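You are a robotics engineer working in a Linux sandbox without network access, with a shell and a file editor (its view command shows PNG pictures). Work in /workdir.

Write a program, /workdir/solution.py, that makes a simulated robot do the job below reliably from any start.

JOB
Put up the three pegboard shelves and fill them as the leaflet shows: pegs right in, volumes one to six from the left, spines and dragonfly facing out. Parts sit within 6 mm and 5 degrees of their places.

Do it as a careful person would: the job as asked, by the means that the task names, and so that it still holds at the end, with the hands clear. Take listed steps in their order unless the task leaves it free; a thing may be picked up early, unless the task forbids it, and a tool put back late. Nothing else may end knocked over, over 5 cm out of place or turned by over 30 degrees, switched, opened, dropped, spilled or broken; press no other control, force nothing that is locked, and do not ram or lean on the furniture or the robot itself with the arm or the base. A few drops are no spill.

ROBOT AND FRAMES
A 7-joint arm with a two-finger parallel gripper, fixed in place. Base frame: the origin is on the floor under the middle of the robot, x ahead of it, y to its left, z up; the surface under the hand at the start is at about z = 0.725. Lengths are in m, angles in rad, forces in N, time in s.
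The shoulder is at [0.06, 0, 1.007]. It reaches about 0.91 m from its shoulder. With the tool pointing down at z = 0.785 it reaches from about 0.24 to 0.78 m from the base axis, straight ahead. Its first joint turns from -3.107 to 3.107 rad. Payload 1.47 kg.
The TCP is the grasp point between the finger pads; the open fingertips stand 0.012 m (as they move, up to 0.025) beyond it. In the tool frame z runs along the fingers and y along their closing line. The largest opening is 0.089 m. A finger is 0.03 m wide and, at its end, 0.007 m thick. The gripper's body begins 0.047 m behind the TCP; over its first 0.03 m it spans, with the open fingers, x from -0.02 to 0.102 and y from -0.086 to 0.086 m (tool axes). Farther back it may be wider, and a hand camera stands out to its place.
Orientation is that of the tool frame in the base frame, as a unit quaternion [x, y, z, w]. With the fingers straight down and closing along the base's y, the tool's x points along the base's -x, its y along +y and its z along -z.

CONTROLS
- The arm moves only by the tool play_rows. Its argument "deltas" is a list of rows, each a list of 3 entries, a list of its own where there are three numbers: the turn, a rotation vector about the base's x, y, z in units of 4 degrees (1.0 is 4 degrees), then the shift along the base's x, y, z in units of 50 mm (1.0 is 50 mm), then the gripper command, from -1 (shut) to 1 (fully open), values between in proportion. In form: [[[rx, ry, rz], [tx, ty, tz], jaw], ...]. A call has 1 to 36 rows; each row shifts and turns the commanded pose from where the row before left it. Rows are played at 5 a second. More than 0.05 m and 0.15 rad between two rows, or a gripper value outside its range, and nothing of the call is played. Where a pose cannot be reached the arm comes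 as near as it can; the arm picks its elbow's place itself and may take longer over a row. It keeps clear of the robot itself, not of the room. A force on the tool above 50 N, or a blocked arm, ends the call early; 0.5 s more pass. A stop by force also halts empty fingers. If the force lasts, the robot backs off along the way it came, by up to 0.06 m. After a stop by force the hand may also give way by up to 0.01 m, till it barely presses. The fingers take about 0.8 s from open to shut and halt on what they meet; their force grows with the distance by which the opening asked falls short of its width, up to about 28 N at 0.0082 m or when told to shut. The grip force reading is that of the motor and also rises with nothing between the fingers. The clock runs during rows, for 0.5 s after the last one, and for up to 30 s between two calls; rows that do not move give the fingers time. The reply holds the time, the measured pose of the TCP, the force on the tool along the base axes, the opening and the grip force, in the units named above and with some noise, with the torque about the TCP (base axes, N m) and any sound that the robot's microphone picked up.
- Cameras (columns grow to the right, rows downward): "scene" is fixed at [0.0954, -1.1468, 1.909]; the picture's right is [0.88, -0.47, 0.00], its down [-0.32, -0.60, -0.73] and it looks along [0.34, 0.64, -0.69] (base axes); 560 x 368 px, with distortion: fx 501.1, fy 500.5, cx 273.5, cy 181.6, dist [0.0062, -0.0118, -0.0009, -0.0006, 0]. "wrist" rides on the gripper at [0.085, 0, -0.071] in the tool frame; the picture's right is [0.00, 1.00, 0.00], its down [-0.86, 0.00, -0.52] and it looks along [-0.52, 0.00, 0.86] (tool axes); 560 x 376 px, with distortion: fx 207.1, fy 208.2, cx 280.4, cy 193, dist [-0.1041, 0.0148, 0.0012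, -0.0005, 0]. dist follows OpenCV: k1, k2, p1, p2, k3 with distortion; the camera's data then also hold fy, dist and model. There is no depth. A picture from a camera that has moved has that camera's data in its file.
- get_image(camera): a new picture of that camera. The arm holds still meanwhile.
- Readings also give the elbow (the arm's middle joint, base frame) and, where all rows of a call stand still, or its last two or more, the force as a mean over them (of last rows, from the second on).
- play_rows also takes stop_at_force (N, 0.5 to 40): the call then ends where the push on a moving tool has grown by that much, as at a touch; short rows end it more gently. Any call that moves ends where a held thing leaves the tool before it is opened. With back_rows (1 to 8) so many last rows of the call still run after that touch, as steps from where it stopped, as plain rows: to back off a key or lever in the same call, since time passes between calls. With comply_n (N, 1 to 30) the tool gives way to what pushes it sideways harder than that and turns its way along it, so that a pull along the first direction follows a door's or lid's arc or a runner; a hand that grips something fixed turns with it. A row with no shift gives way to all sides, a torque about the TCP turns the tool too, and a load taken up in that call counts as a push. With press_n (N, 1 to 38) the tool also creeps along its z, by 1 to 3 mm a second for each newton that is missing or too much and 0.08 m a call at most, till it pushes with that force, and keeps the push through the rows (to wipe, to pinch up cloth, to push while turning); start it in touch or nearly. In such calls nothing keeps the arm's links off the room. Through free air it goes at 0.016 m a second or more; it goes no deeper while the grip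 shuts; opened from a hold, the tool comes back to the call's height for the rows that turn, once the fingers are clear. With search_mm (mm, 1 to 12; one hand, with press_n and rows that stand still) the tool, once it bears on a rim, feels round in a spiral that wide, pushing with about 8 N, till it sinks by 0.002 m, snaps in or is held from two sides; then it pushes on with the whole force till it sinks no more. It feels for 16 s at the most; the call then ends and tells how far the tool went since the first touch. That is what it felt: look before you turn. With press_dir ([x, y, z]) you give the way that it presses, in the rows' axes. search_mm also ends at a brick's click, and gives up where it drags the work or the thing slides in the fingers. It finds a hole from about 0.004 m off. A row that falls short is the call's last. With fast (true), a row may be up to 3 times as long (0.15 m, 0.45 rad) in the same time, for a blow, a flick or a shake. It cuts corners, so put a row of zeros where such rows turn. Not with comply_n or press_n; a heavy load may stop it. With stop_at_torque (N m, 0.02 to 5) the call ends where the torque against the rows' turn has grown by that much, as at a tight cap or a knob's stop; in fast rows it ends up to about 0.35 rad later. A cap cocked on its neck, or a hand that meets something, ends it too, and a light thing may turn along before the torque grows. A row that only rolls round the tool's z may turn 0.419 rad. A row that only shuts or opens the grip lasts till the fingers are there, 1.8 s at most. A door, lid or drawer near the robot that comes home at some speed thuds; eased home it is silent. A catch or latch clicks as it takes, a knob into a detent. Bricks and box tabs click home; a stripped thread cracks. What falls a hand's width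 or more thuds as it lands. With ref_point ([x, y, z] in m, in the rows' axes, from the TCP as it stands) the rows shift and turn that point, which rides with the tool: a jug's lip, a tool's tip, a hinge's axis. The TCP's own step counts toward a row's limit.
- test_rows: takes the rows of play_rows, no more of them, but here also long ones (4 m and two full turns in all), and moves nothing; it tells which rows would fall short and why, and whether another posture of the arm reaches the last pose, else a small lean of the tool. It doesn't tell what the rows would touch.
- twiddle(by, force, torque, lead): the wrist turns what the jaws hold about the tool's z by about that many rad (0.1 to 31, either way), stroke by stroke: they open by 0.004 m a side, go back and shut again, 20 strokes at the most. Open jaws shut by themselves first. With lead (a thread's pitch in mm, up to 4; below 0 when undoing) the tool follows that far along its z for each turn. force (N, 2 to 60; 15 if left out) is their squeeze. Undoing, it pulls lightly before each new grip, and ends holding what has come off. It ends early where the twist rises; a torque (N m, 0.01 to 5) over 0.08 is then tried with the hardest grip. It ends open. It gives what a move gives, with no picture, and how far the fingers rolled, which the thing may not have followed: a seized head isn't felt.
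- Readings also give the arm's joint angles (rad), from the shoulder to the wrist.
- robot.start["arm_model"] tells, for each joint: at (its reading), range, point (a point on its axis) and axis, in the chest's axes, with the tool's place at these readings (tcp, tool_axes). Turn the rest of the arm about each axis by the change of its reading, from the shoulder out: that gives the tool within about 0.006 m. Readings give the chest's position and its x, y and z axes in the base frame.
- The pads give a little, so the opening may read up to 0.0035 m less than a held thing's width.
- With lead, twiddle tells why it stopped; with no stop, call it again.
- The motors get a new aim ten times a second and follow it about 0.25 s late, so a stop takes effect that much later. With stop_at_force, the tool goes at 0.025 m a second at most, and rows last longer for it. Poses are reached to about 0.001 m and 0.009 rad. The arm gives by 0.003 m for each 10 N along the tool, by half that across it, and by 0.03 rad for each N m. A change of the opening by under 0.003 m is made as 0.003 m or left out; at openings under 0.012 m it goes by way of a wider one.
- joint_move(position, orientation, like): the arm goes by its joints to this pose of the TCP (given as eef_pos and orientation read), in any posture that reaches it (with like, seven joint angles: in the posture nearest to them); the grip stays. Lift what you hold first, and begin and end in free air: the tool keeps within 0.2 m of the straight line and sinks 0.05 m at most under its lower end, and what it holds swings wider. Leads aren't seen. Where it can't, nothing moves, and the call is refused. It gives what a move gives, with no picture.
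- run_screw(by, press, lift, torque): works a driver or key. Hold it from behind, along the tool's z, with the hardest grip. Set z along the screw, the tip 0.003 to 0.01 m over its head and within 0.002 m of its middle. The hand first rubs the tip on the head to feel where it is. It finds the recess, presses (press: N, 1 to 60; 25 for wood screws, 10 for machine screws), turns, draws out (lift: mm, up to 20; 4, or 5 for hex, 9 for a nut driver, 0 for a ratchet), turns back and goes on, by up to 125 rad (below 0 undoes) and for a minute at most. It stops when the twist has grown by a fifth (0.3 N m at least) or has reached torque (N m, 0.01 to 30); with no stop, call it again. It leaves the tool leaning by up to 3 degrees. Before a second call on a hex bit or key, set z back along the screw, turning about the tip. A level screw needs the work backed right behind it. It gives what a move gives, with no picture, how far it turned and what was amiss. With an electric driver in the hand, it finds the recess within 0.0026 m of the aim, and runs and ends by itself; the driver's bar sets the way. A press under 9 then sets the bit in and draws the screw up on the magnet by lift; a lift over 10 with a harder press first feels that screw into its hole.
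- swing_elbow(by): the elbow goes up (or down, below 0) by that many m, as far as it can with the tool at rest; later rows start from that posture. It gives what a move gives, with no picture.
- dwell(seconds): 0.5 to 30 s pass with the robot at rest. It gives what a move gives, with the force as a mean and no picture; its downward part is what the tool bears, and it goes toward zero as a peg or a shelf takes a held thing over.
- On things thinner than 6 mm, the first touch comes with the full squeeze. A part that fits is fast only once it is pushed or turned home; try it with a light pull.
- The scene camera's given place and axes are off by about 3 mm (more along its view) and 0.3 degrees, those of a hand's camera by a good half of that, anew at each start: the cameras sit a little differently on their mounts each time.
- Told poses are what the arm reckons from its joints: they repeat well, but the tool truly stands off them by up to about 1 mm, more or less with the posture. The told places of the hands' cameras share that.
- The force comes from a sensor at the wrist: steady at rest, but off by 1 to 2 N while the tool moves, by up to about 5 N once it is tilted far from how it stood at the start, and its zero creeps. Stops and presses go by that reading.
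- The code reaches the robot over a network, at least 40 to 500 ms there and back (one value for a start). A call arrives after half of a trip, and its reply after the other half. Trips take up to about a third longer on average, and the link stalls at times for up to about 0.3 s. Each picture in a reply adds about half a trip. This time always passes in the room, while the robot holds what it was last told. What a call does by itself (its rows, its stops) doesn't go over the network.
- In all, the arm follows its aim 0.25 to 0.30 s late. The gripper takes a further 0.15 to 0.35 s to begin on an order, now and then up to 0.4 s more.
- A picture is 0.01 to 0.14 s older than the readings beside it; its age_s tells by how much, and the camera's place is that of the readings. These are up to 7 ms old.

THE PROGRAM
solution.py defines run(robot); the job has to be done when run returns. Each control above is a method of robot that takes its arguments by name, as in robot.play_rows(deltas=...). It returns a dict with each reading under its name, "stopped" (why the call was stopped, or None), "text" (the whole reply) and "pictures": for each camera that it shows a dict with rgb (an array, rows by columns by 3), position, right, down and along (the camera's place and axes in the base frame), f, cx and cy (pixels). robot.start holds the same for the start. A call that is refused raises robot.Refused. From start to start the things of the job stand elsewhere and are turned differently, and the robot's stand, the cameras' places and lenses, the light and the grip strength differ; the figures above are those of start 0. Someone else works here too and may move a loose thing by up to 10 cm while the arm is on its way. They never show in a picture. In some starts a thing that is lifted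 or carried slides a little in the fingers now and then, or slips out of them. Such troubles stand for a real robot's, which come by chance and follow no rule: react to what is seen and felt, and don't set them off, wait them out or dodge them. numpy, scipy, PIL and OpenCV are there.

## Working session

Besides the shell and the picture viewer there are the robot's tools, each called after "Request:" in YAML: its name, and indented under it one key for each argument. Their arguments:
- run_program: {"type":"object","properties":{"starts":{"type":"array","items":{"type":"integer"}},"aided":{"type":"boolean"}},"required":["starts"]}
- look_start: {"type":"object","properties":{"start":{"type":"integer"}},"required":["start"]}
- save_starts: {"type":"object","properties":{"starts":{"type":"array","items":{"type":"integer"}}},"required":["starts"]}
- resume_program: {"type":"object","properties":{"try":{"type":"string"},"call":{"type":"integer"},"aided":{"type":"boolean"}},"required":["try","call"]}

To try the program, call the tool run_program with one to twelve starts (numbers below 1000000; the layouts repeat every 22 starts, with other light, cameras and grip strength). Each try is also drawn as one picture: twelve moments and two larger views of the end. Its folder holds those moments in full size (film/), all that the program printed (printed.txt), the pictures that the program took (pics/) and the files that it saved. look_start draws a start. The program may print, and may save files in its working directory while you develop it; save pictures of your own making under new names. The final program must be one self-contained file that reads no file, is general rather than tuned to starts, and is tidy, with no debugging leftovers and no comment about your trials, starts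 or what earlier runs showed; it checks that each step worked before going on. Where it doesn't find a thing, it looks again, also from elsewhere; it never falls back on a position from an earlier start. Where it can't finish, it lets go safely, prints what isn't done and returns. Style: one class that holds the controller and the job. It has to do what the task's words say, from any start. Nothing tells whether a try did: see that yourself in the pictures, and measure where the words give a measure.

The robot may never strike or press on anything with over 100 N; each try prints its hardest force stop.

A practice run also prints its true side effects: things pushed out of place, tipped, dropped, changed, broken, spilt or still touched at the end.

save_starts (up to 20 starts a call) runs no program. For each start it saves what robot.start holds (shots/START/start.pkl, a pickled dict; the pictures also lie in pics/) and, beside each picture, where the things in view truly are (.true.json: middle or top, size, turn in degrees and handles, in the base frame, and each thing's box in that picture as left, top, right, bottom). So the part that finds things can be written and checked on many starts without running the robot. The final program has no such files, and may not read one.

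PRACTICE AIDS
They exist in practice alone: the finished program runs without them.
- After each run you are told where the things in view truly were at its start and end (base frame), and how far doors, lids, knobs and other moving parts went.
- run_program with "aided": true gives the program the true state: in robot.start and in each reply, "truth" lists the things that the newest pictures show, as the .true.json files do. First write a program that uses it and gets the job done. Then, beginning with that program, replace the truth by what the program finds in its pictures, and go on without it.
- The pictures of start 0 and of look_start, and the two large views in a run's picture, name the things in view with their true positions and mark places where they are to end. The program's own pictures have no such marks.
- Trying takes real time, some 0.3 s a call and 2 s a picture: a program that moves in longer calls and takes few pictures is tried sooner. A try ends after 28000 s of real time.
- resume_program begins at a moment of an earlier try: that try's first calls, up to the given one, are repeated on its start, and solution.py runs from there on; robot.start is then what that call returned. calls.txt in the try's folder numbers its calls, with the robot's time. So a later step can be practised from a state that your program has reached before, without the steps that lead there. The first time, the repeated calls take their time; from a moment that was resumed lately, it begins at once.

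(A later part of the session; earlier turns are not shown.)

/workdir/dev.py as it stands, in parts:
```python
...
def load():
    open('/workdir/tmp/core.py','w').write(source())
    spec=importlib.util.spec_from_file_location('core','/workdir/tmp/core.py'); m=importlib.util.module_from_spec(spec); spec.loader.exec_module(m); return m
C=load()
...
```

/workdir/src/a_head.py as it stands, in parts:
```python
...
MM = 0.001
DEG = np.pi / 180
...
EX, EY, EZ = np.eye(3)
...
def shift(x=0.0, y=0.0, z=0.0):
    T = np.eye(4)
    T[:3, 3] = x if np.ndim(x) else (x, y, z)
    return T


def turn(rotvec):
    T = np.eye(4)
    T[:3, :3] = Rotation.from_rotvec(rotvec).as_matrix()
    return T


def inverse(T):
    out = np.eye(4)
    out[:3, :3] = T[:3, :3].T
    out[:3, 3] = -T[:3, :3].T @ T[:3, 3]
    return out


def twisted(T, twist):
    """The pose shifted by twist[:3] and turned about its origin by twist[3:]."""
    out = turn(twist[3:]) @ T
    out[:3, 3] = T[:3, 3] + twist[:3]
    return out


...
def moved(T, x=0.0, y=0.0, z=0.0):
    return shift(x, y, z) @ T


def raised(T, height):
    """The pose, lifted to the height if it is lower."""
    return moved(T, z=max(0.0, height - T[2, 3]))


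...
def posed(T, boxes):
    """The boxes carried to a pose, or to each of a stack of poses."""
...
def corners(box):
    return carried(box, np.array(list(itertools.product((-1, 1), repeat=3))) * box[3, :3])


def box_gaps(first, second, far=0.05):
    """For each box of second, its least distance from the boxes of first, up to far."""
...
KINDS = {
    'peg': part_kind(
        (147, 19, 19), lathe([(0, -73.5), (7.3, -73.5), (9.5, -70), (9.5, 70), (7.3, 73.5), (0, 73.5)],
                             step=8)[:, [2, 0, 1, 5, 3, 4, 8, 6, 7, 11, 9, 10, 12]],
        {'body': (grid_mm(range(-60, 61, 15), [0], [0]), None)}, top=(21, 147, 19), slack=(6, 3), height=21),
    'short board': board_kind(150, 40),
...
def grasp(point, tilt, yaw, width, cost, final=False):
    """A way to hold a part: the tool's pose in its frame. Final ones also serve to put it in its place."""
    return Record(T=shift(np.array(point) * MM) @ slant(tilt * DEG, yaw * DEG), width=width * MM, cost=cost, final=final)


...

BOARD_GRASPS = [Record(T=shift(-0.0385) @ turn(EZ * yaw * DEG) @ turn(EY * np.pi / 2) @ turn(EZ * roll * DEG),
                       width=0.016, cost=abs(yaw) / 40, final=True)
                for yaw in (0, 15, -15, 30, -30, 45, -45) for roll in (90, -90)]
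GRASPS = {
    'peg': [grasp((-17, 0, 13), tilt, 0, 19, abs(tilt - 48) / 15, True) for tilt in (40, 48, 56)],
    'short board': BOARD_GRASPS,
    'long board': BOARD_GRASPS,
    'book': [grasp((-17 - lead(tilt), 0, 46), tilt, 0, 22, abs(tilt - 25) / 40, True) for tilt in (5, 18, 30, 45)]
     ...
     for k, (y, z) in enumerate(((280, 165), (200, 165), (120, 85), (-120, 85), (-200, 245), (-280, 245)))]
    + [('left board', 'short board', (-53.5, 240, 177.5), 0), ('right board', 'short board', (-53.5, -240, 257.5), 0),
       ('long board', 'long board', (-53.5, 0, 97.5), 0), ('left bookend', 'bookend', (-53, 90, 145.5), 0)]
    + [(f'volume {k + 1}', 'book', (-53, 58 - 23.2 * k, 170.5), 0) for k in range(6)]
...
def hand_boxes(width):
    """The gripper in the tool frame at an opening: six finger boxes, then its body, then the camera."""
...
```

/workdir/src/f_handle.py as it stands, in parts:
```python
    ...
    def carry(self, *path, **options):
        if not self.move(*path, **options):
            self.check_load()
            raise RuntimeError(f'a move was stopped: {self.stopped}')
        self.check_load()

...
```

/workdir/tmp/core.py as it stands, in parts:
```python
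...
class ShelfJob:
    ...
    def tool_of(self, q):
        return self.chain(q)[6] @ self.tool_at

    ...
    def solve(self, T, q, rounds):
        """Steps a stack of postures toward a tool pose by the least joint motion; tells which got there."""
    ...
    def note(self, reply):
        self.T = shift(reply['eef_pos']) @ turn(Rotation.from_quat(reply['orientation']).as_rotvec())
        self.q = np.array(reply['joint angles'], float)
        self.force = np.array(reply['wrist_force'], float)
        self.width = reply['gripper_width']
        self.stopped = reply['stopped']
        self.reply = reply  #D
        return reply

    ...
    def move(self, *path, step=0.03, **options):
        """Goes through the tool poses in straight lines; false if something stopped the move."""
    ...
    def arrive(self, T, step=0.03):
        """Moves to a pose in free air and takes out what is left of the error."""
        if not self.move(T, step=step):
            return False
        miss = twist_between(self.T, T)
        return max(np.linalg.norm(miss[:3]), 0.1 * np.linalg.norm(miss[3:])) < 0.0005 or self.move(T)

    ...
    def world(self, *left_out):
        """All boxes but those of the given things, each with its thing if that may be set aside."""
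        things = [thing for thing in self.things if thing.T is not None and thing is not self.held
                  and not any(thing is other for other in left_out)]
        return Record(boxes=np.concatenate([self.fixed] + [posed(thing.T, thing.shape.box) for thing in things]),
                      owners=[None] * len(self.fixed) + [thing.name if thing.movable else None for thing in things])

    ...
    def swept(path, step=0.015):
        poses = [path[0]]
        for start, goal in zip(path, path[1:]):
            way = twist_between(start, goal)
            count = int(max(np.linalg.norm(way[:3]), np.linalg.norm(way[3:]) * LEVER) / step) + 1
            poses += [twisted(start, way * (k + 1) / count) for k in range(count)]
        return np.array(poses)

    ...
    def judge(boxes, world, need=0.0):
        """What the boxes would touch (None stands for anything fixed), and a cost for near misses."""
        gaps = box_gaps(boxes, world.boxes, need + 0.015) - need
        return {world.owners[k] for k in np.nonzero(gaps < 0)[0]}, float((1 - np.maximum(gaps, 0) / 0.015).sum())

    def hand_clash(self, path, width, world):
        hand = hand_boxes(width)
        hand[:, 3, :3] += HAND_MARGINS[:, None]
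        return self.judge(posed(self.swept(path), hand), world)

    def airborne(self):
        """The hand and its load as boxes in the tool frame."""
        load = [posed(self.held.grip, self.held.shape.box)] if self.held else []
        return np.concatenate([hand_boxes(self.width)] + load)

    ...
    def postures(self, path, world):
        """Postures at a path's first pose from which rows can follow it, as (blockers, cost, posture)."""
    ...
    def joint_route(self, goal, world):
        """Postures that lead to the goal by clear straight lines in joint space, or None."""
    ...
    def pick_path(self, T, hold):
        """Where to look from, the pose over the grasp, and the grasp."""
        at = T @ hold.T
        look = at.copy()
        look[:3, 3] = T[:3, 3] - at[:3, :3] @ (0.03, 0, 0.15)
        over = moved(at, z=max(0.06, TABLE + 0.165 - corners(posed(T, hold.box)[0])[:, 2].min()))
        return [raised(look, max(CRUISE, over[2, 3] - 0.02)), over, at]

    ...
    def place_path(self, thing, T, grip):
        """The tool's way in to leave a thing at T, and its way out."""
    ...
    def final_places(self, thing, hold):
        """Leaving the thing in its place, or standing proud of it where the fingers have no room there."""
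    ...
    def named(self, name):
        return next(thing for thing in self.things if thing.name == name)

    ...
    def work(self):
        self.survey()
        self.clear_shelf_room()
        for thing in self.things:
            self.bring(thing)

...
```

```bash
cd /workdir && cat src/e_survey.py src/f_handle.py src/z_tail.py
```

```text
    # ------------------------------------------------------------------ survey

    def look_from(self, eye, tilt, yaw=0.0, roll=0.0):
        """Takes a picture with the camera at a place; None if the arm cannot get there."""
        T = slant(tilt * DEG, yaw * DEG) @ turn(EZ * roll * DEG)
        T[:3, 3] = eye - T[:3, :3] @ CAMERA
        if self.judge(posed(T, self.airborne()), self.world(), 0.015)[0]:
            return None
        try:
            self.go_to_start([T])
        except RuntimeError:
            return None
        return self.look()

    def locate_pegboard(self):
        """Finds the pegboard, which also places the furniture round it."""
        for y in (0.0, -0.12, 0.1):
            view = self.look_from(np.array([0.5, y, 1.2]), 60)
            guess = view and self.find_pegboard(view)
            if guess is not None:
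                break
        else:
            raise RuntimeError('the pegboard was not found')
        bare = self.fixed
        self.fixed = np.concatenate([bare, posed(guess, np.concatenate([FURNITURE, CLUTTER]))])
        views = [view] + [self.look_from(carried(guess, np.array(eye) * MM), *angles) for eye, angles in (
            ((-230, 120, 370), (50, 10, -80)), ((-170, 0, 300), (85, 0, 0)), ((-230, -120, 370), (50, -10, 80)))]
        return bare, guess, [view for view in views if view]

    def survey(self):
        """Finds the pegboard and all parts from a sweep over the table."""
        bare, guess, views = self.locate_pegboard()
        sweep = [(x, y) for k, y in enumerate((-380, -170, 40, 210, 350)) for x in (-450, -290, -110)[::(-1) ** k]]
        views += filter(None, [self.look_from(carried(guess, np.array([x, y, 385]) * MM), 22 + (x > -200) * 6)
                               for x, y in sweep])
        self.board = self.calibrate(guess, views)
        self.fixed = np.concatenate([bare, posed(self.board, FURNITURE)])
        self.log('pegboard', self.board[:3, 3].round(4), heading(self.board), twist_between(np.eye(4), self.mount).round(4), self.cast)  #D
        self.things = [Record(name=name, kind=kind, shape=KINDS[kind], T=None, placed=False, movable=False, grip=None,
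                              goal=self.board @ shift(np.array(place) * MM) @ turn(EZ * yaw * DEG))
                       for name, kind, place, yaw in LEAFLET]
        self.find_all(views)

    def screens(self, *left_out):
        """Everything that hides or confuses a part on the table."""
        return np.concatenate([self.world(*left_out).boxes[1:], posed(self.board, NOT_TABLE)])

    def table_area(self):
        return (self.board[0, 3] - 0.6, self.board[1, 3] - 0.56), (self.board[0, 3] + 0.11, self.board[1, 3] + 0.49)

    def best_fits(self, kind, count, views, area, screens, spots=12):
        """Up to count good candidates that stand in nothing else."""
        found, solid = [], screens[screens[:, 3, :3].min(1) > 0.0045]
        for fit in self.search(kind, views, area, screens, spots):
            box = posed(fit.T, KINDS[kind].box)
            if len(found) < count and fit.merit > 0.34 and box_gaps(box, solid).min() > -0.012:
                found.append(fit)
                solid = np.concatenate([solid, box])
        return found

    def find_all(self, views):
        for kind in ('book', 'long board', 'short board', 'peg', 'vase', 'plant', 'bookend', 'frame'):
            things = [thing for thing in self.things if thing.kind == kind]
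            fits = self.best_fits(kind, len(things), views, self.table_area(), self.screens())
            if kind == 'book':
                things = self.tell_volumes(things, fits)
            elif kind == 'bookend':
                fits.sort(key=lambda fit: -fit.T[0, 0])
            else:
                fits.sort(key=lambda fit: -fit.T[1, 3])
            for thing, fit in zip(things, fits):
                thing.T, thing.movable = fit.T, kind not in ('peg', 'long board', 'short board')
                self.log('found', thing.name, fit.T[:3, 3].round(4), round(heading(fit.T) / DEG, 1), round(fit.merit, 2))  #D
        for thing in self.things:
            if thing.T is not None and not thing.movable:
                self.fixed = np.concatenate([self.fixed, posed(thing.T, HOLDERS[thing.kind])])

    def tell_volumes(self, books, fits):
        """The volumes that the fits show, told apart by their covers; also turns each fit spine to the front."""
        costs = np.zeros((len(fits), len(books)))
        for row, fit in zip(costs, fits):
            others = np.concatenate([self.screens()] + [posed(other.T, KINDS['book'].box)
                                                        for other in fits if other is not fit])
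            if fit.T[0, 0] < 0:
                fit.T = fit.T @ turn(EZ * np.pi)
            looks = self.looks_of('book', fit.T, fit.views, others)
            if looks['spine'].mean() > looks['pages'].mean() + 0.5 and np.std(looks['pages'] - looks['body']) > 0.12:
                fit.T = fit.T @ turn(EZ * np.pi)
            sides = [looks[side] for side in ('left', 'right') if not np.isnan(looks[side][0])] or [looks['spine']]
            miss = np.nan_to_num(np.mean(sides, axis=0) - looks['body']) - (COVERS - np.log([235, 230, 215]))
            row[:] = np.std(miss, axis=1) + 0.1 * np.abs(miss.mean(1) + 0.3)
            self.log('cover', fit.T[:2, 3].round(3), (np.mean(sides, axis=0) - looks['body']).round(2), row.round(2))  #D
        return [books[k] for k in linear_sum_assignment(costs)[1]]
    # ---------------------------------------------------------------- planning

    def forward(self, distance):
        """A shift toward the pegboard."""
        return self.board[:3, 0] * distance

    def on_board(self, T, x=0.0, y=0.0, z=0.0):
        """The pose shifted along the pegboard's axes."""
        return moved(T, self.board[:3, :3] @ (x, y, z))

    def pick_path(self, T, hold):
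        """Where to look from, the pose over the grasp, and the grasp."""
        at = T @ hold.T
        look = at.copy()
        look[:3, 3] = T[:3, 3] - at[:3, :3] @ (0.03, 0, 0.15)
        over = moved(at, z=max(0.06, TABLE + 0.165 - corners(posed(T, hold.box)[0])[:, 2].min()))
        return [raised(look, max(CRUISE, over[2, 3] - 0.02)), over, at]

    def picks(self, thing, final):
        """The ways to take a thing that touch nothing fixed, the cheapest first."""
        world, count, found = self.world(thing), SYMMETRY.get(thing.kind, 1), []
        for hold, k in itertools.product(GRASPS[thing.kind], range(count)):
            if final and not hold.final:
                continue
            hold.box = thing.shape.box
            T = thing.T @ turn(EZ * 2 * np.pi * k / count)
            path = self.pick_path(T, hold)
            if path[2][2, 2] > 0.05:
                continue
            for room, extra in ((0.016, 0.0), (0.009, 1.0)):
                opening = min(hold.width + room, OPENING)
                touched, near = self.hand_clash(path, opening, world)
                if None not in touched:
                    found.append(Record(T=T, hold=hold, path=path, opening=opening, blockers=touched,
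                                        cost=hold.cost + extra + 0.5 * near + 10 * len(touched)))
                if not touched:
                    break
        return sorted(found, key=lambda pick: pick.cost)

    def place_path(self, thing, T, grip):
        """The tool's way in to leave a thing at T, and its way out."""
        at = T @ inverse(grip)
        if T[2, 3] - thing.shape.half[2] < TABLE + 0.03:
            return [moved(at, z=0.165), moved(at, z=0.025), at], moved(at, z=0.165)
        if thing.kind == 'peg':
            near = self.on_board(at, x=-0.056)
            return [raised(self.on_board(at, x=-0.14), CRUISE), near, at], self.on_board(at, x=-0.09, z=0.06)
        if thing.kind.endswith('board'):
            return [self.on_board(at, x=-0.13, z=max(0.03, 0.98 - at[2, 3])), self.on_board(at, x=-0.02, z=0.025),
                    at], self.on_board(at, x=-0.07)
        side = -0.007 if thing.kind == 'book' or thing.name == 'right bookend' else 0.0
        return [self.on_board(at, -0.12, side, 0.06), self.on_board(at, 0, side, 0.025), at], self.on_board(
            at, x=-0.1, z=0.07)

    def rate_place(self, thing, T, hold):
        """What stands in the way of leaving a thing at T, and a cost; None if that cannot be done."""
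        world = self.world(thing)
        way_in, way_out = self.place_path(thing, T, inverse(hold.T))
        touched, near = self.hand_clash(way_in + [way_out], min(hold.width + 0.012, OPENING), world)
        load = posed(self.swept(way_in[:2]), posed(inverse(hold.T), thing.shape.box))
        touched |= self.judge(load, world, -0.002)[0]
        if None in touched:
            return None
        return Record(T=T, path=way_in + [way_out], blockers=touched, cost=0.5 * near)

    def with_arm(self, option, world):
        """Adds what the arm makes of an option's path; false if it cannot follow it."""
        if not hasattr(option, 'reachable'):
            postures = self.postures(option.path, world)
            option.reachable = bool(postures)
            if postures:
                option.blockers = option.blockers | postures[0][0]
                option.arm = postures[0][1]
        return option.reachable

    def cheapest(self, thing, pairs):
        """The best of (pick, place) pairs once the arm is considered, or None."""
        def price(pick, place):
            return (pick.cost + place.cost + 10 * len((pick.blockers | place.blockers)) - 10 * getattr(pick, 'paid', 0))

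        world, best, tried = self.world(thing), None, 0
        for pick, _ in pairs:
            pick.paid = getattr(pick, 'paid', len(pick.blockers))
        for pick, place in sorted(pairs, key=lambda pair: price(*pair)):
            if best and (price(pick, place) + 1.5 > best.cost or tried > 12):
                break
            if self.with_arm(pick, world) and self.with_arm(place, world):
                tried += 1
                cost = price(pick, place) + pick.arm + place.arm
                if best is None or cost < best.cost:
                    best = Record(pick=pick, place=place, cost=cost, blockers=pick.blockers | place.blockers)
        return best

    def final_places(self, thing, hold):
        """Leaving the thing in its place, or standing proud of it where the fingers have no room there."""
        for proud in {'book': (0, 0.032), 'bookend': (0, 0.047)}.get(thing.kind, (0,)):
            place = self.rate_place(thing, self.on_board(thing.goal, x=-proud), hold)
            if place:
                place.cost += 2 * bool(proud)
                return [place]
        return []

    def plan_final(self, thing):
        places, pairs = {}, []
        for pick in self.picks(thing, True):
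            if id(pick.hold) not in places:
                places[id(pick.hold)] = self.final_places(thing, pick.hold)
            pairs += [(pick, place) for place in places[id(pick.hold)]]
        return self.cheapest(thing, pairs)

    def free_spots(self, thing):
        """Poses on the table, away from the work and from other things, with the thing's front to the robot."""
        world, found = self.world(thing), []
        for x, y in itertools.product(np.arange(-530, -170, 35), np.arange(-800, 330, 35)):
            spot = carried(self.board, np.array([x, y, 0]) * MM)
            away = spot[:2] - self.points[0, :2]
            if abs(y + 510) < 60 or not 0.3 < np.linalg.norm(away) < 0.78:
                continue
            yaw = np.arctan2(away[1], away[0]) + heading(thing.goal) - heading(self.board)
            T = shift(*spot[:2], TABLE + thing.shape.half[2]) @ turn(EZ * yaw)
            room = box_gaps(posed(moved(T, z=0.001), thing.shape.box), world.boxes[1:], 0.08).min()
            if room > 0.04:
                found.append((60 * (0.08 - room) + 8 * abs(np.linalg.norm(away) - 0.6) + 4 * (y > -400)
                              + 0.5 * (y < -510), T))
        return sorted(found, key=lambda entry: entry[0])

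    def plan_aside(self, thing, for_regrip):
        """A plan to take a thing to a free spot; for a regrip, to one from which it can go to its place."""
        picks, here, best = self.picks(thing, False), thing.T, None
        for cost, T in self.free_spots(thing)[:14]:
            if for_regrip:
                thing.T = T
                onward = self.plan_final(thing)
                thing.T = here
                if onward is None or onward.pick.blockers:
                    continue
            pairs = []
            for pick in [pick for pick in picks if getattr(pick, 'reachable', True)][:40]:
                place = self.rate_place(thing, T, pick.hold)
                if place and not place.blockers:
                    place.cost += cost
                    pairs.append((pick, place))
            plan = self.cheapest(thing, pairs)
            if plan and (best is None or plan.cost < best.cost):
                best = plan
            if best and len(best.blockers) <= min(len(pick.blockers) for pick in picks
                                                  if getattr(pick, 'reachable', True)):
                break
        return best

    # ---------------------------------------------------------------- handling

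    def named(self, name):
        return next(thing for thing in self.things if thing.name == name)

    def check_load(self):
        """Raises if what was held has left the fingers."""
        thing = self.held
        if thing and self.width < self.held_width - 0.006:
            thing.T, thing.last, self.held = None, self.T @ thing.grip, None
            raise RuntimeError(f'the {thing.name} slipped out of the fingers')

    def carry(self, *path, **options):
        if not self.move(*path, **options):
            self.check_load()
            raise RuntimeError(f'a move was stopped: {self.stopped}')
        self.check_load()

    def refit(self, thing, views, reach=0.008, angle=5 * DEG):
        """Fits a standing thing anew near where it is thought to be."""
        moves = self.flat_moves(reach, 0 if thing.kind in ('vase', 'plant') else angle)
        fit = self.fit(thing.shape.edges, thing.T, views, self.world(thing).boxes[1:], moves)
        self.log('refit', thing.name, (twist_between(thing.T, fit.T) * ([1000] * 3 + [57.3] * 3)).round(1), round(fit.score, 2), round(fit.count), fit.spread.round(2))  #D
        return fit

    def pick_up(self, thing, pick):
        """Takes a thing after a last look at it."""
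        self.go_to_start(pick.path)
        self.set_jaws(OPENING)
        thing.T = pick.T
        fit = self.refit(thing, [self.look()])
        if fit.score < 0.25:
            thing.T, thing.last = None, thing.T
            raise RuntimeError(f'the {thing.name} is not where it was')
        thing.T = fit.T
        _, over, at = self.pick_path(thing.T, pick.hold)
        self.set_jaws(pick.opening)
        self.carry(over, step=0.04)
        if not (self.arrive(moved(at, z=0.05)) and self.move(at, step=0.006, stop_at_force=8) and self.arrive(at)):
            self.move(over)
            raise RuntimeError(f'the fingers met something at the {thing.name}')
        self.set_jaws(0)
        self.play([self.row()] * 2)
        if abs(self.width - pick.hold.width + 0.001) > 0.005:
            self.set_jaws(pick.opening)
            self.move(over)
            raise RuntimeError(f'the {thing.name} was not gripped')
        thing.grip = inverse(pick.hold.T)
        self.held, self.held_width, thing.placed = thing, self.width, False
        self.carry(moved(at, z=0.02), step=0.008)
        self.carry(over)
        self.play([self.row()] * 3)  #D

    def see_grip(self):
        """Looks how the held thing sits between the fingers now."""
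        thing, R = self.held, self.T[:3, :3]
        moves = np.zeros((3, 6))
        moves[0, :3], moves[1, :3], moves[2, 3:] = R[:, 0] * 0.01, R[:, 2] * 0.01, R[:, 1] * 8 * DEG
        T = self.T @ thing.grip
        fit = self.fit(thing.shape.edges, T, [self.look()], [], moves)
        self.log('grip', thing.name, (twist_between(T, fit.T) * ([1000] * 3 + [57.3] * 3)).round(1), round(fit.score, 2), round(fit.count), fit.spread.round(2))  #D

    def lower(self, at, under=0.002):
        """Lowers the load until it stands."""
        self.arrive(moved(at, z=0.005), step=0.015)
        self.check_load()
        self.move(moved(at, z=-under), step=0.001, stop_at_force=3)
        self.check_load()

    def let_go(self, way_out):
        thing = self.held
        thing.T, self.held = self.T @ thing.grip, None
        self.set_jaws(min(self.held_width + 0.014, OPENING))
        self.carry(way_out)

    def seat_peg(self, at):
        """Feeds the held peg into its hole."""
        self.arrive(self.on_board(at, x=-0.041))
        self.move(self.on_board(at, x=-0.026), step=0.002, stop_at_force=8)
        self.log('peg depth', 36 + 1000 * (self.T[0, 3] - at[0, 3]))  #D
        if (self.T[:3, 3] - at[:3, 3]) @ self.board[:3, 0] < -0.031:
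            self.play([self.row()] * 6, press_n=12, press_dir=self.board[:3, 0].tolist(), search_mm=5)
            self.log('search', self.reply['text'])  #D
        self.move(moved(self.T, self.forward((at[:3, 3] - self.T[:3, 3]) @ self.board[:3, 0] + 0.003)),
                  step=0.003, stop_at_force=25)
        self.log('peg depth', 36 + 1000 * (self.T[0, 3] - at[0, 3]))  #D
        self.play([self.row()] * 3)  #D
        self.play([self.row()] * 3)  #D

    def put_down(self, thing, T):
        way_in, _ = self.place_path(thing, T, thing.grip)
        self.go_to_start(way_in)
        self.carry(way_in[1])
        self.see_grip()
        way_in, way_out = self.place_path(thing, T, thing.grip)
        if thing.kind == 'peg':
            self.seat_peg(way_in[2])
        else:
            self.lower(way_in[2])
        self.log('released off', (twist_between(T, self.T @ thing.grip) * ([1000] * 3 + [57.3] * 3)).round(1))  #D
        self.let_go(way_out)
        if thing.kind != 'peg' and not thing.kind.endswith('board'):
            thing.T = shift(*thing.T[:2, 3], T[2, 3]) @ turn(EZ * heading(thing.T))

    def push_in(self, thing, height, gap, force):
        """Pushes a thing toward the pegboard, low at its front, until it is in its place."""
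        for _ in range(4):
            world, options = self.world(thing), []
            front = self.on_board(thing.goal, x=-thing.shape.half[0], z=height)[:3, 3]
            proud = (thing.goal[:3, 3] - thing.T[:3, 3]) @ self.board[:3, 0]
            front += self.board[:3, 1] * ((thing.T[:3, 3] - thing.goal[:3, 3]) @ self.board[:3, 1])
            for tilt in (55, 47, 65):
                at = slant(tilt * DEG, heading(self.board))
                at[:3, 3] = front - at[:3, :3] @ (0.0155, 0, 0.025)
                path = [self.on_board(at, x=-proud - 0.05, z=0.09), self.on_board(at, x=-proud - 0.012), at]
                touched = self.hand_clash(path[:2] + [self.on_board(at, x=-0.006)], gap, world)[0]
                option = Record(path=path, blockers=touched)
                if None not in touched and self.with_arm(option, world):
                    options.append(option)
            if not options:
                raise RuntimeError(f'the {thing.name} cannot be pushed in')
            option = min(options, key=lambda option: len(option.blockers))
            if not option.blockers:
                break
            for name in sorted(option.blockers):
                self.set_aside(self.named(name))
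        self.set_jaws(gap)
        self.go_to_start(option.path)
        self.arrive(option.path[1])
        self.move(self.on_board(option.path[2], x=0.004 * (force > 20)), step=0.003, stop_at_force=force)
        self.log('pushed', (twist_between(option.path[2], self.T) * ([1000] * 3 + [57.3] * 3)).round(1))  #D
        thing.T = self.on_board(thing.T, x=proud)
        self.carry(self.on_board(option.path[2], x=-0.02), self.on_board(option.path[2], x=-0.09, z=0.15))

    def set_aside(self, thing, for_regrip=False, waiting=()):
        """Moves a thing to a free spot, and first whatever is in the way of that."""
        for _ in range(4):
            plan = self.plan_aside(thing, for_regrip)
            if plan is None or plan.blockers & set(waiting):
                break
            self.log('aside', thing.name, plan.blockers, round(plan.cost, 1), plan.place.T[:2, 3].round(3))  #D
            if not plan.blockers:
                self.pick_up(thing, plan.pick)
                self.put_down(thing, plan.place.T)
                return
            for name in sorted(plan.blockers):
                self.set_aside(self.named(name), waiting=(*waiting, thing.name))
        raise RuntimeError(f'the {thing.name} cannot be set aside')

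    def bring(self, thing):
        """Takes a thing to its place."""
        for _ in range(6):
            plan = self.plan_final(thing)
            self.log('plan', thing.name, plan and (plan.blockers, round(plan.cost, 1)))  #D
            if plan and not plan.blockers:
                break
            if plan is None or (thing.movable and plan.pick.blockers - plan.place.blockers):
                self.set_aside(thing, for_regrip=True)
            else:
                for name in sorted(plan.blockers):
                    self.set_aside(self.named(name))
        else:
            raise RuntimeError(f'the way for the {thing.name} cannot be cleared')
        self.pick_up(thing, plan.pick)
        self.put_down(thing, plan.place.T)
        thing.movable = False
        self.refit(thing, [self.look()])
        if thing.kind == 'peg':
            self.push_in(thing, 0.0, 0.0, 36)
            self.refit(thing, [self.look()])
        elif np.linalg.norm(plan.place.T[:3, 3] - thing.goal[:3, 3]) > 0.01:
            self.push_in(thing, 0.024 - thing.shape.half[2], 0.0 if thing.kind == 'book' else 0.014, 15)
            thing.T = self.refit(thing, [self.look()]).T
        self.log('DONE', thing.name, (twist_between(thing.goal, thing.T) * ([1000] * 3 + [57.3] * 3)).round(1))  #D
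        thing.placed = True

    def clear_shelf_room(self):
        """Moves away what stands where the shelves will be, or so near that it could not be reached later."""
        shelves = np.concatenate([posed(thing.goal, thing.shape.box) for thing in self.things
                                  if thing.kind.endswith('board')])
        shelves[:, 3, 2] = 0.3
        for thing in self.things:
            if thing.movable and box_gaps(posed(thing.T, thing.shape.box), shelves).min() < 0.04:
                self.set_aside(thing)

    def work(self):
        self.survey()
        self.clear_shelf_room()
        for thing in self.things:
            self.bring(thing)

    def log(self, *words):  #D
        with open('log.txt', 'a') as file:  #D
            r = self.reply  #D
            if words[0] in ('play', 'swing'):  #D
                print('   ', r['time_s'], *words, r['eef_pos'], r['joint angles'], 'F', r['wrist_force'], 'w', r['gripper_width'], r['gripper_force'], r['stopped'] or '', file=file)  #D
            else:  #D
                print(r['time_s'], *words, file=file)  #D


def run(robot):
    np.set_printoptions(suppress=True, linewidth=200)  #D
    ShelfJob(robot).work()
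```

```bash
cd /workdir && cat mk_layouts.py t_det.py mont.py viz.py; ls runs tmp | head -80
```

```text
from t_det import *
out={}
for s in range(12):
    j,vs,B=prep(s); j.board=B; j.fixed=np.concatenate([j.fixed,C.posed(B,C.FURNITURE)])
    j.log=lambda *a: print(*a) if a[0]=='cover' else None
    j.things=[Record(name=n,kind=k,shape=C.KINDS[k],T=None,placed=False,movable=False,grip=None,goal=B@C.shift(np.array(p)*.001)@C.turn(C.EZ*y*C.DEG)) for n,k,p,y in C.LEAFLET]
    j.log=lambda *a:None
    j.find_all(vs)
    tr={x['name'].split()[0]:x for x in truth(s)}
    bad=[c for k,c in enumerate('blue green red cream teal brown'.split()) if j.named(f'volume {k+1}').T is None or np.linalg.norm(j.named(f'volume {k+1}').T[:2,3]-tr[c]['centre'][:2])>.006 or abs((np.degrees(C.heading(j.named(f'volume {k+1}').T))-90-tr[c]['yaw']+180)%360-180)>3]
    print(s,'missing',[t.name for t in j.things if t.T is None],'wrong',bad,'grooves',[t.T[:3,2].round(1).tolist() for t in j.things if 'board' in t.kind])
    out[s]=dict(board=B,fixed=j.fixed,things={t.name:t.T for t in j.things})
pickle.dump(out,open('tmp/layouts.pkl','wb'))
from dev import *
import time
np.set_printoptions(suppress=True,linewidth=200)
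def prep(s):
    j=job(s)
    vs=[view(j,f) for f in sorted(glob.glob(f'runs/008_start{s}/pics/*_wrist.png'))[1:]]
    T=j.calibrate(j.find_pegboard(vs[0]),vs); T[2,3]=0.725
    return j,vs,T
if __name__=='__main__':
  for s in map(int,sys.argv[1:]):
    j,vs,B=prep(s)
    screens=C.posed(B,np.concatenate([C.FURNITURE,C.NOT_TABLE]))
    area=((0.22,B[1,3]-0.51),(0.92,B[1,3]+0.49))
    pts=C.carried(B,C.grid_mm(range(-560,-380,20),range(-480,300,20),[0]))
    c=np.median(j.colour_of(pts,None,vs,screens),0)+j.cast; c=np.log(np.exp(c)+7); j.table_tint=c[::2]-c[1]
    tr=truth(s)
    print('== start',s,j.table_tint.round(2))
    for kind,n,cnt in (('book',6,12),('long board',1,4),('short board',2,6),('peg',6,12),('vase',1,12),('plant',1,12),('bookend',2,10),('frame',1,12)):
        t=time.time()
        c=j.search(kind,vs,area,screens,cnt); got=[];line=[]
        for f in c:
            box=C.posed(f.T,C.KINDS[kind].box)
            if C.box_gaps(box,screens[[0]+list(range(3,len(screens)))]).min()<-0.004 and kind!='frame': continue
            if len(got)<n:
                got.append(f); screens=np.concatenate([screens,box])
                d=[np.array(x['centre'][:2])-f.T[:2,3] for x in tr]; k=np.argmin(np.linalg.norm(d,axis=1))
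                e=np.linalg.norm(d[k])*1000
                line.append('%.2f/%.2f'%(f.merit,f.score)+('(%.1f)'%e if e<20 else '[%d,%d]'%tuple((f.T[:2,3]-[0,DY[s]])*1000)))
            else: line.append('| %.2f/%.2f'%(f.merit,f.score)); break
        print(kind,' '.join(line),'t=%.1f'%(time.time()-t))
import sys,glob,viz,cv2
fs=sorted(glob.glob(sys.argv[1]+'/pics/*_wrist.png'))
a,b=int(sys.argv[2]),int(sys.argv[3])
c=int(sys.argv[4]) if len(sys.argv)>4 else 3
ims=[]
for f in fs[a:b]:
    im=cv2.imread(f)[:,:,::-1].copy(); cv2.putText(im,f.split('/')[-1][:3],(5,20),0,0.6,(255,0,0),2); ims.append(im)
viz.save('tmp/m.png',viz.grid(ims,c))
import cv2, json, numpy as np, glob
def load(path):
    j=json.load(open(path.replace('.png','.json')))
    p={k:(np.array(v,float) if isinstance(v,list) else v) for k,v in j.items()}
    p['rgb']=cv2.imread(path)[:,:,::-1].copy()
    return p
def proj(p,X):
    d=X-p['position']; z=d@p['along']; x=d@p['right']/z; y=d@p['down']/z
    k1,k2,p1,p2,k3=p['dist']; r2=x*x+y*y; g=1+r2*(k1+r2*(k2+r2*k3))
    xd=x*g+2*p1*x*y+p2*(r2+2*x*x); yd=y*g+p1*(r2+2*y*y)+2*p2*x*y
    u=p['f']*xd+p['cx']; v=p['fy']*yd+p['cy']
    bad=(z<=0.005)|(r2>5)
    return np.stack([np.where(bad,-1e4,u),np.where(bad,-1e4,v)],-1)
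def ray(p,u,v):
    K=np.array([[p['f'],0,p['cx']],[0,p['fy'],p['cy']],[0,0,1]])
    x,y=cv2.undistortPointsIter(np.array([[[u,v]]],float),K,np.array(p['dist']),None,None,(3,50,1e-9))[0,0]
    r=p['right']*x+p['down']*y+p['along']
    return r/np.linalg.norm(r)
def rect(p,o,a,b,w,h,res,interp=cv2.INTER_CUBIC):
    U,V=np.meshgrid(np.arange(int(w/res))*res,np.arange(int(h/res))*res)
    X=np.array(o)+U[...,None]*np.array(a)+V[...,None]*np.array(b)
    uv=proj(p,X).astype(np.float32)
    return cv2.remap(p['rgb'],uv[...,0],uv[...,1],interp)
def save(n,im): cv2.imwrite(n,im[:,:,::-1] if im.ndim==3 else im)
def grid(ims,c):
    ims=list(ims)
    while len(ims)%c: ims.append(np.zeros_like(ims[0]))
    return np.vstack([np.hstack(ims[i:i+c]) for i in range(0,len(ims),c)])
def tri(obs):
    A=np.zeros((3,3));b=np.zeros(3)
    for p,u,v in obs:
        r=ray(p,u,v); M=np.eye(3)-np.outer(r,r); A+=M; b+=M@p['position']
    X=np.linalg.solve(A,b)
    return X,[np.round(proj(p,X)-[u,v],1).tolist() for p,u,v in obs]
runs:
003_start1
004_start13
005_start2
007_start73
008_start0
008_start1
008_start10
008_start11
008_start2
008_start3
008_start4
008_start5
008_start6
008_start7
008_start8
008_start9

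tmp:
a.png
a.txt
above.png
b.png
b.txt
core.py
final.png
hand.png
layouts.pkl
leaf.pkl
leaf_poses.txt
look_poses.txt
m.png
m2.png
s0.png
s1.png
w0.png
w1.png
```

View /workdir/start0/pics/000_scene.png

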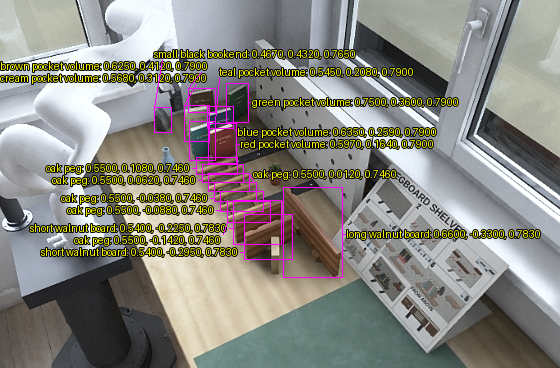

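```bash
cd /workdir && cat > t_plan.py <<'EOF'
from dev import *
import time,traceback
from scipy.spatial.transform import Rotation
np.set_printoptions(suppress=True,linewidth=200)
L=pickle.load(open('tmp/layouts.pkl','rb'))
class Mock:
    class Refused(Exception): pass
    def __init__(s,start): s.start=start; s.t=0; s.calls=0
    def bind(s,j): s.j=j; s.q=j.q.copy(); s.T=j.T.copy(); s.w=0.0889; s.want=None
    def reply(s):
        s.calls+=1
        return {'time_s':round(s.t,1),'eef_pos':s.T[:3,3].round(4).tolist(),'orientation':Rotation.from_matrix(s.T[:3,:3]).as_quat().tolist(),'joint angles':s.q.round(3).tolist(),'wrist_force':[0,0,0],'gripper_width':s.w,'gripper_force':0,'stopped':None,'text':''}
    def play_rows(s,deltas,**o):
        for r,t,jaw in deltas:
            s.T=C.twisted(s.T,np.r_[np.array(t)*.05,np.array(r)*4*C.DEG])
            q,ok=s.j.solve(s.T,s.q[None],6); s.q=q[0]
            if not ok[0]: print('   !! row fell short',s.T[:3,3].round(3))
            s.w=.0889*(jaw+1)/2
            if jaw==-1 and s.want: s.w=s.want
            s.t+=.2
        s.t+=.7
        return s.reply()
    def joint_move(s,position,like,orientation):
        s.q=np.array(like); s.T=s.j.tool_of(s.q)[0]; s.t+=3
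        return s.reply()
class J(C.ShelfJob):
    verbose=False
    def look(s): return None
    def refit(s,thing,views,*a,**k): return Record(T=thing.T,score=1)
    def see_grip(s): pass
    def pick_up(s,thing,pick):
        s.robot.want=pick.hold.width; super().pick_up(thing,pick)
        s.log('   hold',thing.name,pick.hold.T[:3,3].round(3),'z',pick.path[2][:3,2].round(2))
    def let_go(s,*a): s.robot.want=None; super().let_go(*a)
    def log(s,*w):
        if w[0] in('plan','aside') or s.verbose and w[0] not in('play',): print(round(s.robot.t),round(time.process_time()-s.t0),*w)
    def survey(s):
        l=s.layout; s.board=B=l['board']; s.fixed=l['fixed']
        s.things=[Record(name=n,kind=k,shape=C.KINDS[k],T=l['things'][n],placed=False,movable=k not in('peg','long board','short board'),grip=None,goal=B@C.shift(np.array(p)*.001)@C.turn(C.EZ*y*C.DEG)) for n,k,p,y in C.LEAFLET]
        for t in s.things:
            if t.kind=='short board' and t.T[1,2]>0: t.T=t.T@C.turn(C.EX*np.pi)
        s.things=[t for t in s.things if t.T is not None]
def make(n):
    r=Mock(pickle.load(open(f'shots/{n}/start.pkl','rb'))); j=J(r); r.bind(j); j.layout=L[n]; j.t0=time.process_time(); return j
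if __name__=='__main__':
  for n in sys.argv[1:]:
    J.verbose=n.endswith('v'); n=int(n.rstrip('v'))
    j=make(n); print('== layout',n)
    try: j.work(); print('OK',j.robot.t,j.robot.calls)
    except RuntimeError as e: print('FAILED',e,[f.name for f in traceback.extract_tb(e.__traceback__)])
EOF
timeout 500 python t_plan.py 0 2>&1 | tail -60
```

```text
== layout 0
0 0 aside left bookend set() 6.3 [ 0.427 -0.449]
33 1 aside volume 1 set() 2.1 [ 0.287 -0.589]
65 2 aside volume 2 set() 4.3 [ 0.287 -0.414]
102 4 aside plant set() 3.8 [ 0.462 -0.589]
131 4 plan peg 1 (set(), np.float64(4.9))
177 5 plan peg 2 (set(), np.float64(5.2))
224 5 plan peg 3 ({'volume 3'}, np.float64(17.9))
224 8 aside volume 3 set() 7.4 [ 0.392 -0.659]
261 8 plan peg 3 (set(), np.float64(7.0))
307 9 plan peg 4 (set(), np.float64(6.4))
347 10 plan peg 5 (set(), np.float64(4.7))
390 11 plan peg 6 (set(), np.float64(4.2))
439 11 plan left board ({'volume 5'}, np.float64(12.1))
439 12 aside volume 5 set() 5.8 [ 0.322 -0.729]
471 13 plan left board (set(), np.float64(1.2))
498 13 plan right board ({'frame'}, np.float64(12.0))
498 13 aside frame set() 3.8 [ 0.532 -0.414]
529 14 plan right board (set(), np.float64(1.0))
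560 14 plan long board None
FAILED the long board cannot be set aside ['<module>', 'work', 'bring', 'set_aside']
```

```bash
cd /workdir && cat > t_dbg.py <<'EOF'
from t_plan import *
n=int(sys.argv[1]); j=make(n)
try: j.work()
except RuntimeError as e: print('FAILED',e)
t=next(t for t in j.things if not t.placed) if len(sys.argv)<3 else j.named(sys.argv[2])
print(t.name,t.T.round(3))
w=j.world(t)
def why(path,width):
    hand=C.hand_boxes(width); hand[:,3,:3]+=C.HAND_MARGINS[:,None]
    P=j.swept(path); out=[]
    for k in range(len(hand)):
        g=C.box_gaps(C.posed(P,hand[k:k+1]),w.boxes)
        out+=[(k,int(i),w.owners[i],round(g[i]*1000)) for i in np.nonzero(g<0)[0]]
    return out
for hi,hold in enumerate(C.GRASPS[t.kind]):
  if not hold.final: continue
  for k in range(C.SYMMETRY.get(t.kind,1) if t.kind not in('vase','plant') else 1):
    hold.box=t.shape.box; T=t.T@C.turn(C.EZ*np.pi*k); path=j.pick_path(T,hold)
    if path[2][2,2]>.05: continue
    pl=j.final_places(t,hold)
    print(hi,k,'pick',why(path,hold.width+.009)[:4],'arm',len(j.postures(path,w)),'| place',[(p.blockers,len(j.postures(p.path,w))) for p in pl] or why(sum(map(list,[j.place_path(t,t.goal,C.inverse(hold.T))[0]]),[]),hold.width+.012)[:5])
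EOF
timeout 500 python t_dbg.py 0 2>&1 | tail -22
```

```text
498 12 aside frame set() 3.8 [ 0.532 -0.414]
529 13 plan right board (set(), np.float64(1.0))
560 13 plan long board None
FAILED the long board cannot be set aside
long board [[-0.     0.001 -1.     0.662]
 [-0.    -1.    -0.001 -0.329]
 [-1.     0.     0.     0.784]
 [ 0.     0.     0.     1.   ]]
0 0 pick [(8, 32, None, -6), (9, 30, None, 0), (9, 32, None, -6), (11, 30, None, -5)] arm 14 | place [(set(), 0)]
1 0 pick [(8, 32, None, -6), (9, 30, None, 0), (9, 32, None, -6), (11, 30, None, -3)] arm 0 | place [(set(), 0)]
2 0 pick [(6, 32, None, -7), (7, 32, None, -17), (8, 30, None, -7), (8, 32, None, -6)] arm 29 | place [(set(), 7)]
3 0 pick [(6, 32, None, -7), (7, 32, None, -17), (8, 30, None, -7), (8, 32, None, -6)] arm 14 | place [(set(), 10)]
4 0 pick [(8, 32, None, -2), (9, 32, None, -6)] arm 0 | place [(set(), 16)]
5 0 pick [(8, 32, None, -2), (9, 32, None, -6)] arm 0 | place [(set(), 8)]
6 0 pick [(6, 30, None, -3), (6, 32, None, -7), (7, 30, None, -14), (7, 32, None, -17)] arm 0 | place [(set(), 6)]
7 0 pick [(6, 30, None, -3), (6, 32, None, -7), (7, 30, None, -14), (7, 32, None, -17)] arm 0 | place [(13, 28, None, -19)]
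8 0 pick [] arm 0 | place [(13, 27, None, -19)]
9 0 pick [] arm 0 | place [(set(), 4)]
10 0 pick [(6, 30, None, -12), (6, 32, None, -7), (7, 30, None, -22), (7, 32, None, -17)] arm 0 | place [(set(), 9)]
11 0 pick [(6, 29, None, -1), (6, 30, None, -12), (6, 32, None, -7), (7, 30, None, -22)] arm 0 | place [(12, 28, None, -13), (13, 28, None, -23)]
12 0 pick [] arm 0 | place [(12, 27, None, -13), (13, 27, None, -23)]
13 0 pick [] arm 0 | place [(set(), 12)]
```

```bash
cd /workdir && python - <<'EOF'
import re
p='src/a_head.py'; s=open(p).read()
s=s.replace('''BOARD_GRASPS = [Record(T=shift(-0.0385) @ turn(EZ * yaw * DEG) @ turn(EY * np.pi / 2) @ turn(EZ * roll * DEG),
                       width=0.016, cost=abs(yaw) / 40, final=True)
                for yaw in (0, 15, -15, 30, -30, 45, -45) for roll in (90, -90)]
''','''def board_grasps(offsets):
    """Holds by the front edge, with the fingers on the two faces."""
    return [Record(T=shift(-0.0385, y * MM) @ turn(EZ * yaw * DEG) @ turn(EY * np.pi / 2) @ turn(EZ * roll * DEG),
                   width=0.016, cost=abs(yaw) / 40 + abs(y) / 40, final=True)
            for y in offsets for yaw in (0, 15, -15, 30, -30) for roll in (90, -90)]


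''').replace("'short board': BOARD_GRASPS","'short board': board_grasps([0])").replace("'long board': BOARD_GRASPS","'long board': board_grasps([0, -20, 20, -40, 40])")
s=s.replace('''    + [('left board', 'short board', (-53.5, 240, 177.5), 0), ('right board', 'short board', (-53.5, -240, 257.5), 0),
       ('long board', 'long board', (-53.5, 0, 97.5), 0), ''','''    + [('long board', 'long board', (-53.5, 0, 97.5), 0), ('left board', 'short board', (-53.5, 240, 177.5), 0),
       ('right board', 'short board', (-53.5, -240, 257.5), 0), ''')
open(p,'w').write(s)
EOF
timeout 500 python t_dbg.py 0 2>&1 | tail -42
```

```text
8 0 pick [] arm 0 | place [(13, 27, None, -19)]
9 0 pick [] arm 0 | place [(set(), 8)]
10 0 pick [(8, 30, None, -8), (9, 30, None, -11), (11, 30, None, -7)] arm 21 | place [(set(), 0)]
11 0 pick [(8, 30, None, -8), (9, 30, None, -11), (11, 30, None, -3)] arm 0 | place [(set(), 0)]
12 0 pick [(6, 30, None, -9), (7, 30, None, -15), (8, 30, None, -11), (9, 30, None, -11)] arm 25 | place [(set(), 9)]
13 0 pick [(6, 30, None, -9), (7, 30, None, -15), (8, 30, None, -11), (9, 30, None, -11)] arm 19 | place [(set(), 10)]
14 0 pick [(9, 30, None, -2)] arm 0 | place [(set(), 14)]
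15 0 pick [(9, 30, None, -2)] arm 0 | place [(set(), 4)]
16 0 pick [(6, 30, None, -12), (7, 30, None, -21), (8, 30, None, -11), (9, 29, None, -11)] arm 0 | place [(set(), 0)]
17 0 pick [(6, 30, None, -12), (7, 30, None, -21), (8, 30, None, -11), (9, 29, None, -11)] arm 0 | place [(13, 28, None, -9)]
18 0 pick [] arm 0 | place [(13, 27, None, -7)]
19 0 pick [] arm 0 | place [(set(), 8)]
20 0 pick [] arm 0 | place [(set(), 0)]
21 0 pick [] arm 0 | place [(set(), 0)]
22 0 pick [(9, 30, None, -11), (11, 30, None, -17)] arm 26 | place [(set(), 11)]
23 0 pick [(9, 30, None, -11), (11, 30, None, -3)] arm 17 | place [(set(), 11)]
24 0 pick [] arm 0 | place [(set(), 13)]
25 0 pick [] arm 0 | place [(set(), 11)]
26 0 pick [(8, 30, None, -2), (9, 30, None, -11), (11, 29, None, -3), (11, 30, None, -17)] arm 8 | place [(set(), 4)]
27 0 pick [(8, 30, None, -2), (9, 30, None, -11), (11, 29, None, -3), (11, 30, None, -3)] arm 4 | place [(13, 28, None, -7)]
28 0 pick [] arm 0 | place [(13, 27, None, -9)]
29 0 pick [] arm 0 | place [(set(), 10)]
30 0 pick [(6, 30, None, -12), (7, 30, None, -12), (8, 30, None, -11), (9, 30, None, -11)] arm 24 | place [(set(), 5)]
31 0 pick [(6, 30, None, -12), (7, 30, None, -12), (8, 30, None, -11), (9, 30, None, -11)] arm 0 | place [(set(), 9)]
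32 0 pick [(6, 30, None, -12), (7, 30, None, -19), (8, 30, None, -11), (9, 29, None, 0)] arm 29 | place [(set(), 7)]
33 0 pick [(6, 30, None, -12), (7, 30, None, -19), (8, 30, None, -11), (9, 29, None, 0)] arm 22 | place [(set(), 18)]
34 0 pick [(6, 30, None, -2), (8, 30, None, -11), (9, 30, None, -11), (11, 30, None, -1)] arm 0 | place [(set(), 7)]
35 0 pick [(6, 30, None, -2), (8, 30, None, -11), (9, 30, None, -11), (11, 30, None, -1)] arm 0 | place [(set(), 8)]
36 0 pick [(6, 30, None, -11), (7, 30, None, -5), (8, 30, None, -11), (9, 29, None, -11)] arm 28 | place [(set(), 0)]
37 0 pick [(6, 30, None, -11), (7, 30, None, -5), (8, 30, None, -11), (9, 29, None, -11)] arm 21 | place [(set(), 0)]
38 0 pick [(8, 30, None, -3), (9, 30, None, -2)] arm 0 | place [(set(), 10)]
39 0 pick [(8, 30, None, -3), (9, 30, None, -2)] arm 0 | place [(set(), 2)]
40 0 pick [] arm 0 | place [(set(), 5)]
41 0 pick [] arm 0 | place [(set(), 7)]
42 0 pick [(9, 30, None, 0), (11, 30, None, -9)] arm 22 | place [(set(), 3)]
43 0 pick [(9, 30, None, 0), (11, 30, None, -3)] arm 28 | place [(set(), 11)]
44 0 pick [] arm 0 | place [(set(), 12)]
45 0 pick [] arm 0 | place [(set(), 8)]
46 0 pick [(9, 30, None, -11), (11, 30, None, -17)] arm 20 | place [(set(), 10)]
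47 0 pick [(9, 30, None, -11), (11, 30, None, -3)] arm 13 | place [(set(), 14)]
48 0 pick [] arm 0 | place [({'volume 5'}, 15)]
49 0 pick [] arm 0 | place [({'volume 5'}, 7)]
```

```bash
cd /workdir && python - <<'EOF'
p='src/f_handle.py'; s=open(p).read()
a=s.index('    def pick_path'); b=s.index('    def picks')
s=s[:a]+'''    def pick_path(self, thing, T, hold):
        """Where to look from, the pose to lift to, a pose just over the grasp, and the grasp."""
        at = T @ hold.T
        foot = shift(*T[:2, 3], corners(posed(T, thing.shape.box)[0])[:, 2].min())
        lean = turn(-self.board[:3, 1] * 25 * DEG * thing.kind.endswith('board'))
        over = raised(moved(foot, z=0.06), TABLE + 0.165) @ lean @ inverse(foot) @ at
        look = over.copy()
        look[:3, 3] = T[:3, 3] - over[:3, :3] @ (0.03, 0, 0.15)
        return [raised(look, max(CRUISE, over[2, 3] - 0.02)), over, moved(at, z=0.05), at]

'''+s[b:]
s=s.replace('''            hold.box = thing.shape.box
''','').replace('path = self.pick_path(T, hold)\n            if path[2][2, 2]','path = self.pick_path(thing, T, hold)\n            if path[-1][2, 2]')
s=s.replace('''            for room, extra in ((0.016''','''            lifted = self.judge(posed(self.swept(path[1:3]), posed(inverse(hold.T), thing.shape.box)), world, -0.002)[0]
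            for room, extra in ((0.016''')
s=s.replace('''                touched, near = self.hand_clash(path, opening, world)
''','''                touched, near = self.hand_clash(path, opening, world)
                touched |= lifted
''')
s=s.replace("_, over, at = self.pick_path(thing.T, pick.hold)","_, over, near, at = self.pick_path(thing, thing.T, pick.hold)").replace("self.arrive(moved(at, z=0.05)) and","self.arrive(near) and")
s=s.replace('''        self.carry(moved(at, z=0.02), step=0.008)
        self.carry(over)''','''        self.carry(near, step=0.01)
        self.carry(over)''')
s=s.replace('''            self.move(over)
            raise RuntimeError(f'the fingers''','''            self.move(near, over)
            raise RuntimeError(f'the fingers''').replace('''            self.move(over)
            raise RuntimeError(f'the {thing.name} was not''','''            self.move(near, over)
            raise RuntimeError(f'the {thing.name} was not''')
open(p,'w').write(s)
p='t_dbg.py'; s=open(p).read()
s=s.replace('hold.box=t.shape.box; ','').replace('j.pick_path(T,hold)','j.pick_path(t,T,hold)').replace('path[2][2,2]','path[3][2,2]')
open(p,'w').write(s)
p='t_plan.py'; s=open(p).read()
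s=s.replace('pick.path[2]','pick.path[3]')
open(p,'w').write(s)
EOF
timeout 500 python t_plan.py 0 2>&1 | tail -42
```

```text
== layout 0
0 0 aside left bookend set() 6.3 [ 0.427 -0.449]
33 1 aside volume 1 set() 2.1 [ 0.287 -0.589]
65 2 aside volume 2 set() 4.3 [ 0.287 -0.414]
103 4 aside plant set() 3.8 [ 0.462 -0.589]
132 4 plan peg 1 (set(), np.float64(4.9))
179 5 plan peg 2 (set(), np.float64(5.2))
226 5 plan peg 3 ({'volume 3'}, np.float64(17.9))
226 8 aside volume 3 set() 7.4 [ 0.392 -0.659]
264 8 plan peg 3 (set(), np.float64(7.0))
310 9 plan peg 4 (set(), np.float64(6.4))
351 10 plan peg 5 (set(), np.float64(4.7))
394 10 plan peg 6 (set(), np.float64(4.2))
444 11 plan long board (set(), np.float64(5.6))
FAILED found no way there ['<module>', 'work', 'bring', 'put_down', 'go_to_start']
```

```bash
cd /workdir && cat > t_dbg2.py <<'EOF'
from t_plan import *
class K(J):
    def go_to_start(s,path):
        try: super().go_to_start(path)
        except RuntimeError:
            w=s.world(); ps=s.postures(path,w)
            print('q now',s.q.round(2),'T',s.T[:3,3].round(3),'goal',path[0][:3,3].round(3),len(ps))
            for t,c,q in ps[:6]:
                ends=np.array([s.q,q]); g=[C.box_gaps(C.posed(s.tool_of(e),s.airborne()),w.boxes).min().round(3) for e in ends]
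                print(t,round(c,1),q.round(2),g,s.joint_route(q,w) is not None)
            raise
import t_plan; t_plan.J=K
j=make(int(sys.argv[1]))
try: j.work()
except RuntimeError as e: print('FAILED',e)
EOF
timeout 500 python t_dbg2.py 0 2>&1 | tail -9
```

```text
310 9 plan peg 4 (set(), np.float64(6.4))
351 10 plan peg 5 (set(), np.float64(4.7))
394 10 plan peg 6 (set(), np.float64(4.2))
444 11 plan long board (set(), np.float64(5.6))
q now [-0.41  0.47 -0.3   1.54  0.53  0.86 -2.52] T [ 0.624 -0.369  0.972] goal [0.594 0.041 0.98 ] 3
set() 2.5 [ 0.43 -0.05 -0.31  2.62 -3.    1.01 -1.66] [np.float64(0.05), np.float64(0.05)] True
set() 2.5 [ 0.48 -0.05 -0.36  2.62 -3.    1.01 -1.66] [np.float64(0.05), np.float64(0.05)] True
set() 2.5 [ 0.26 -0.04 -0.14  2.62 -3.    1.01 -1.65] [np.float64(0.05), np.float64(0.05)] True
FAILED found no way there
```

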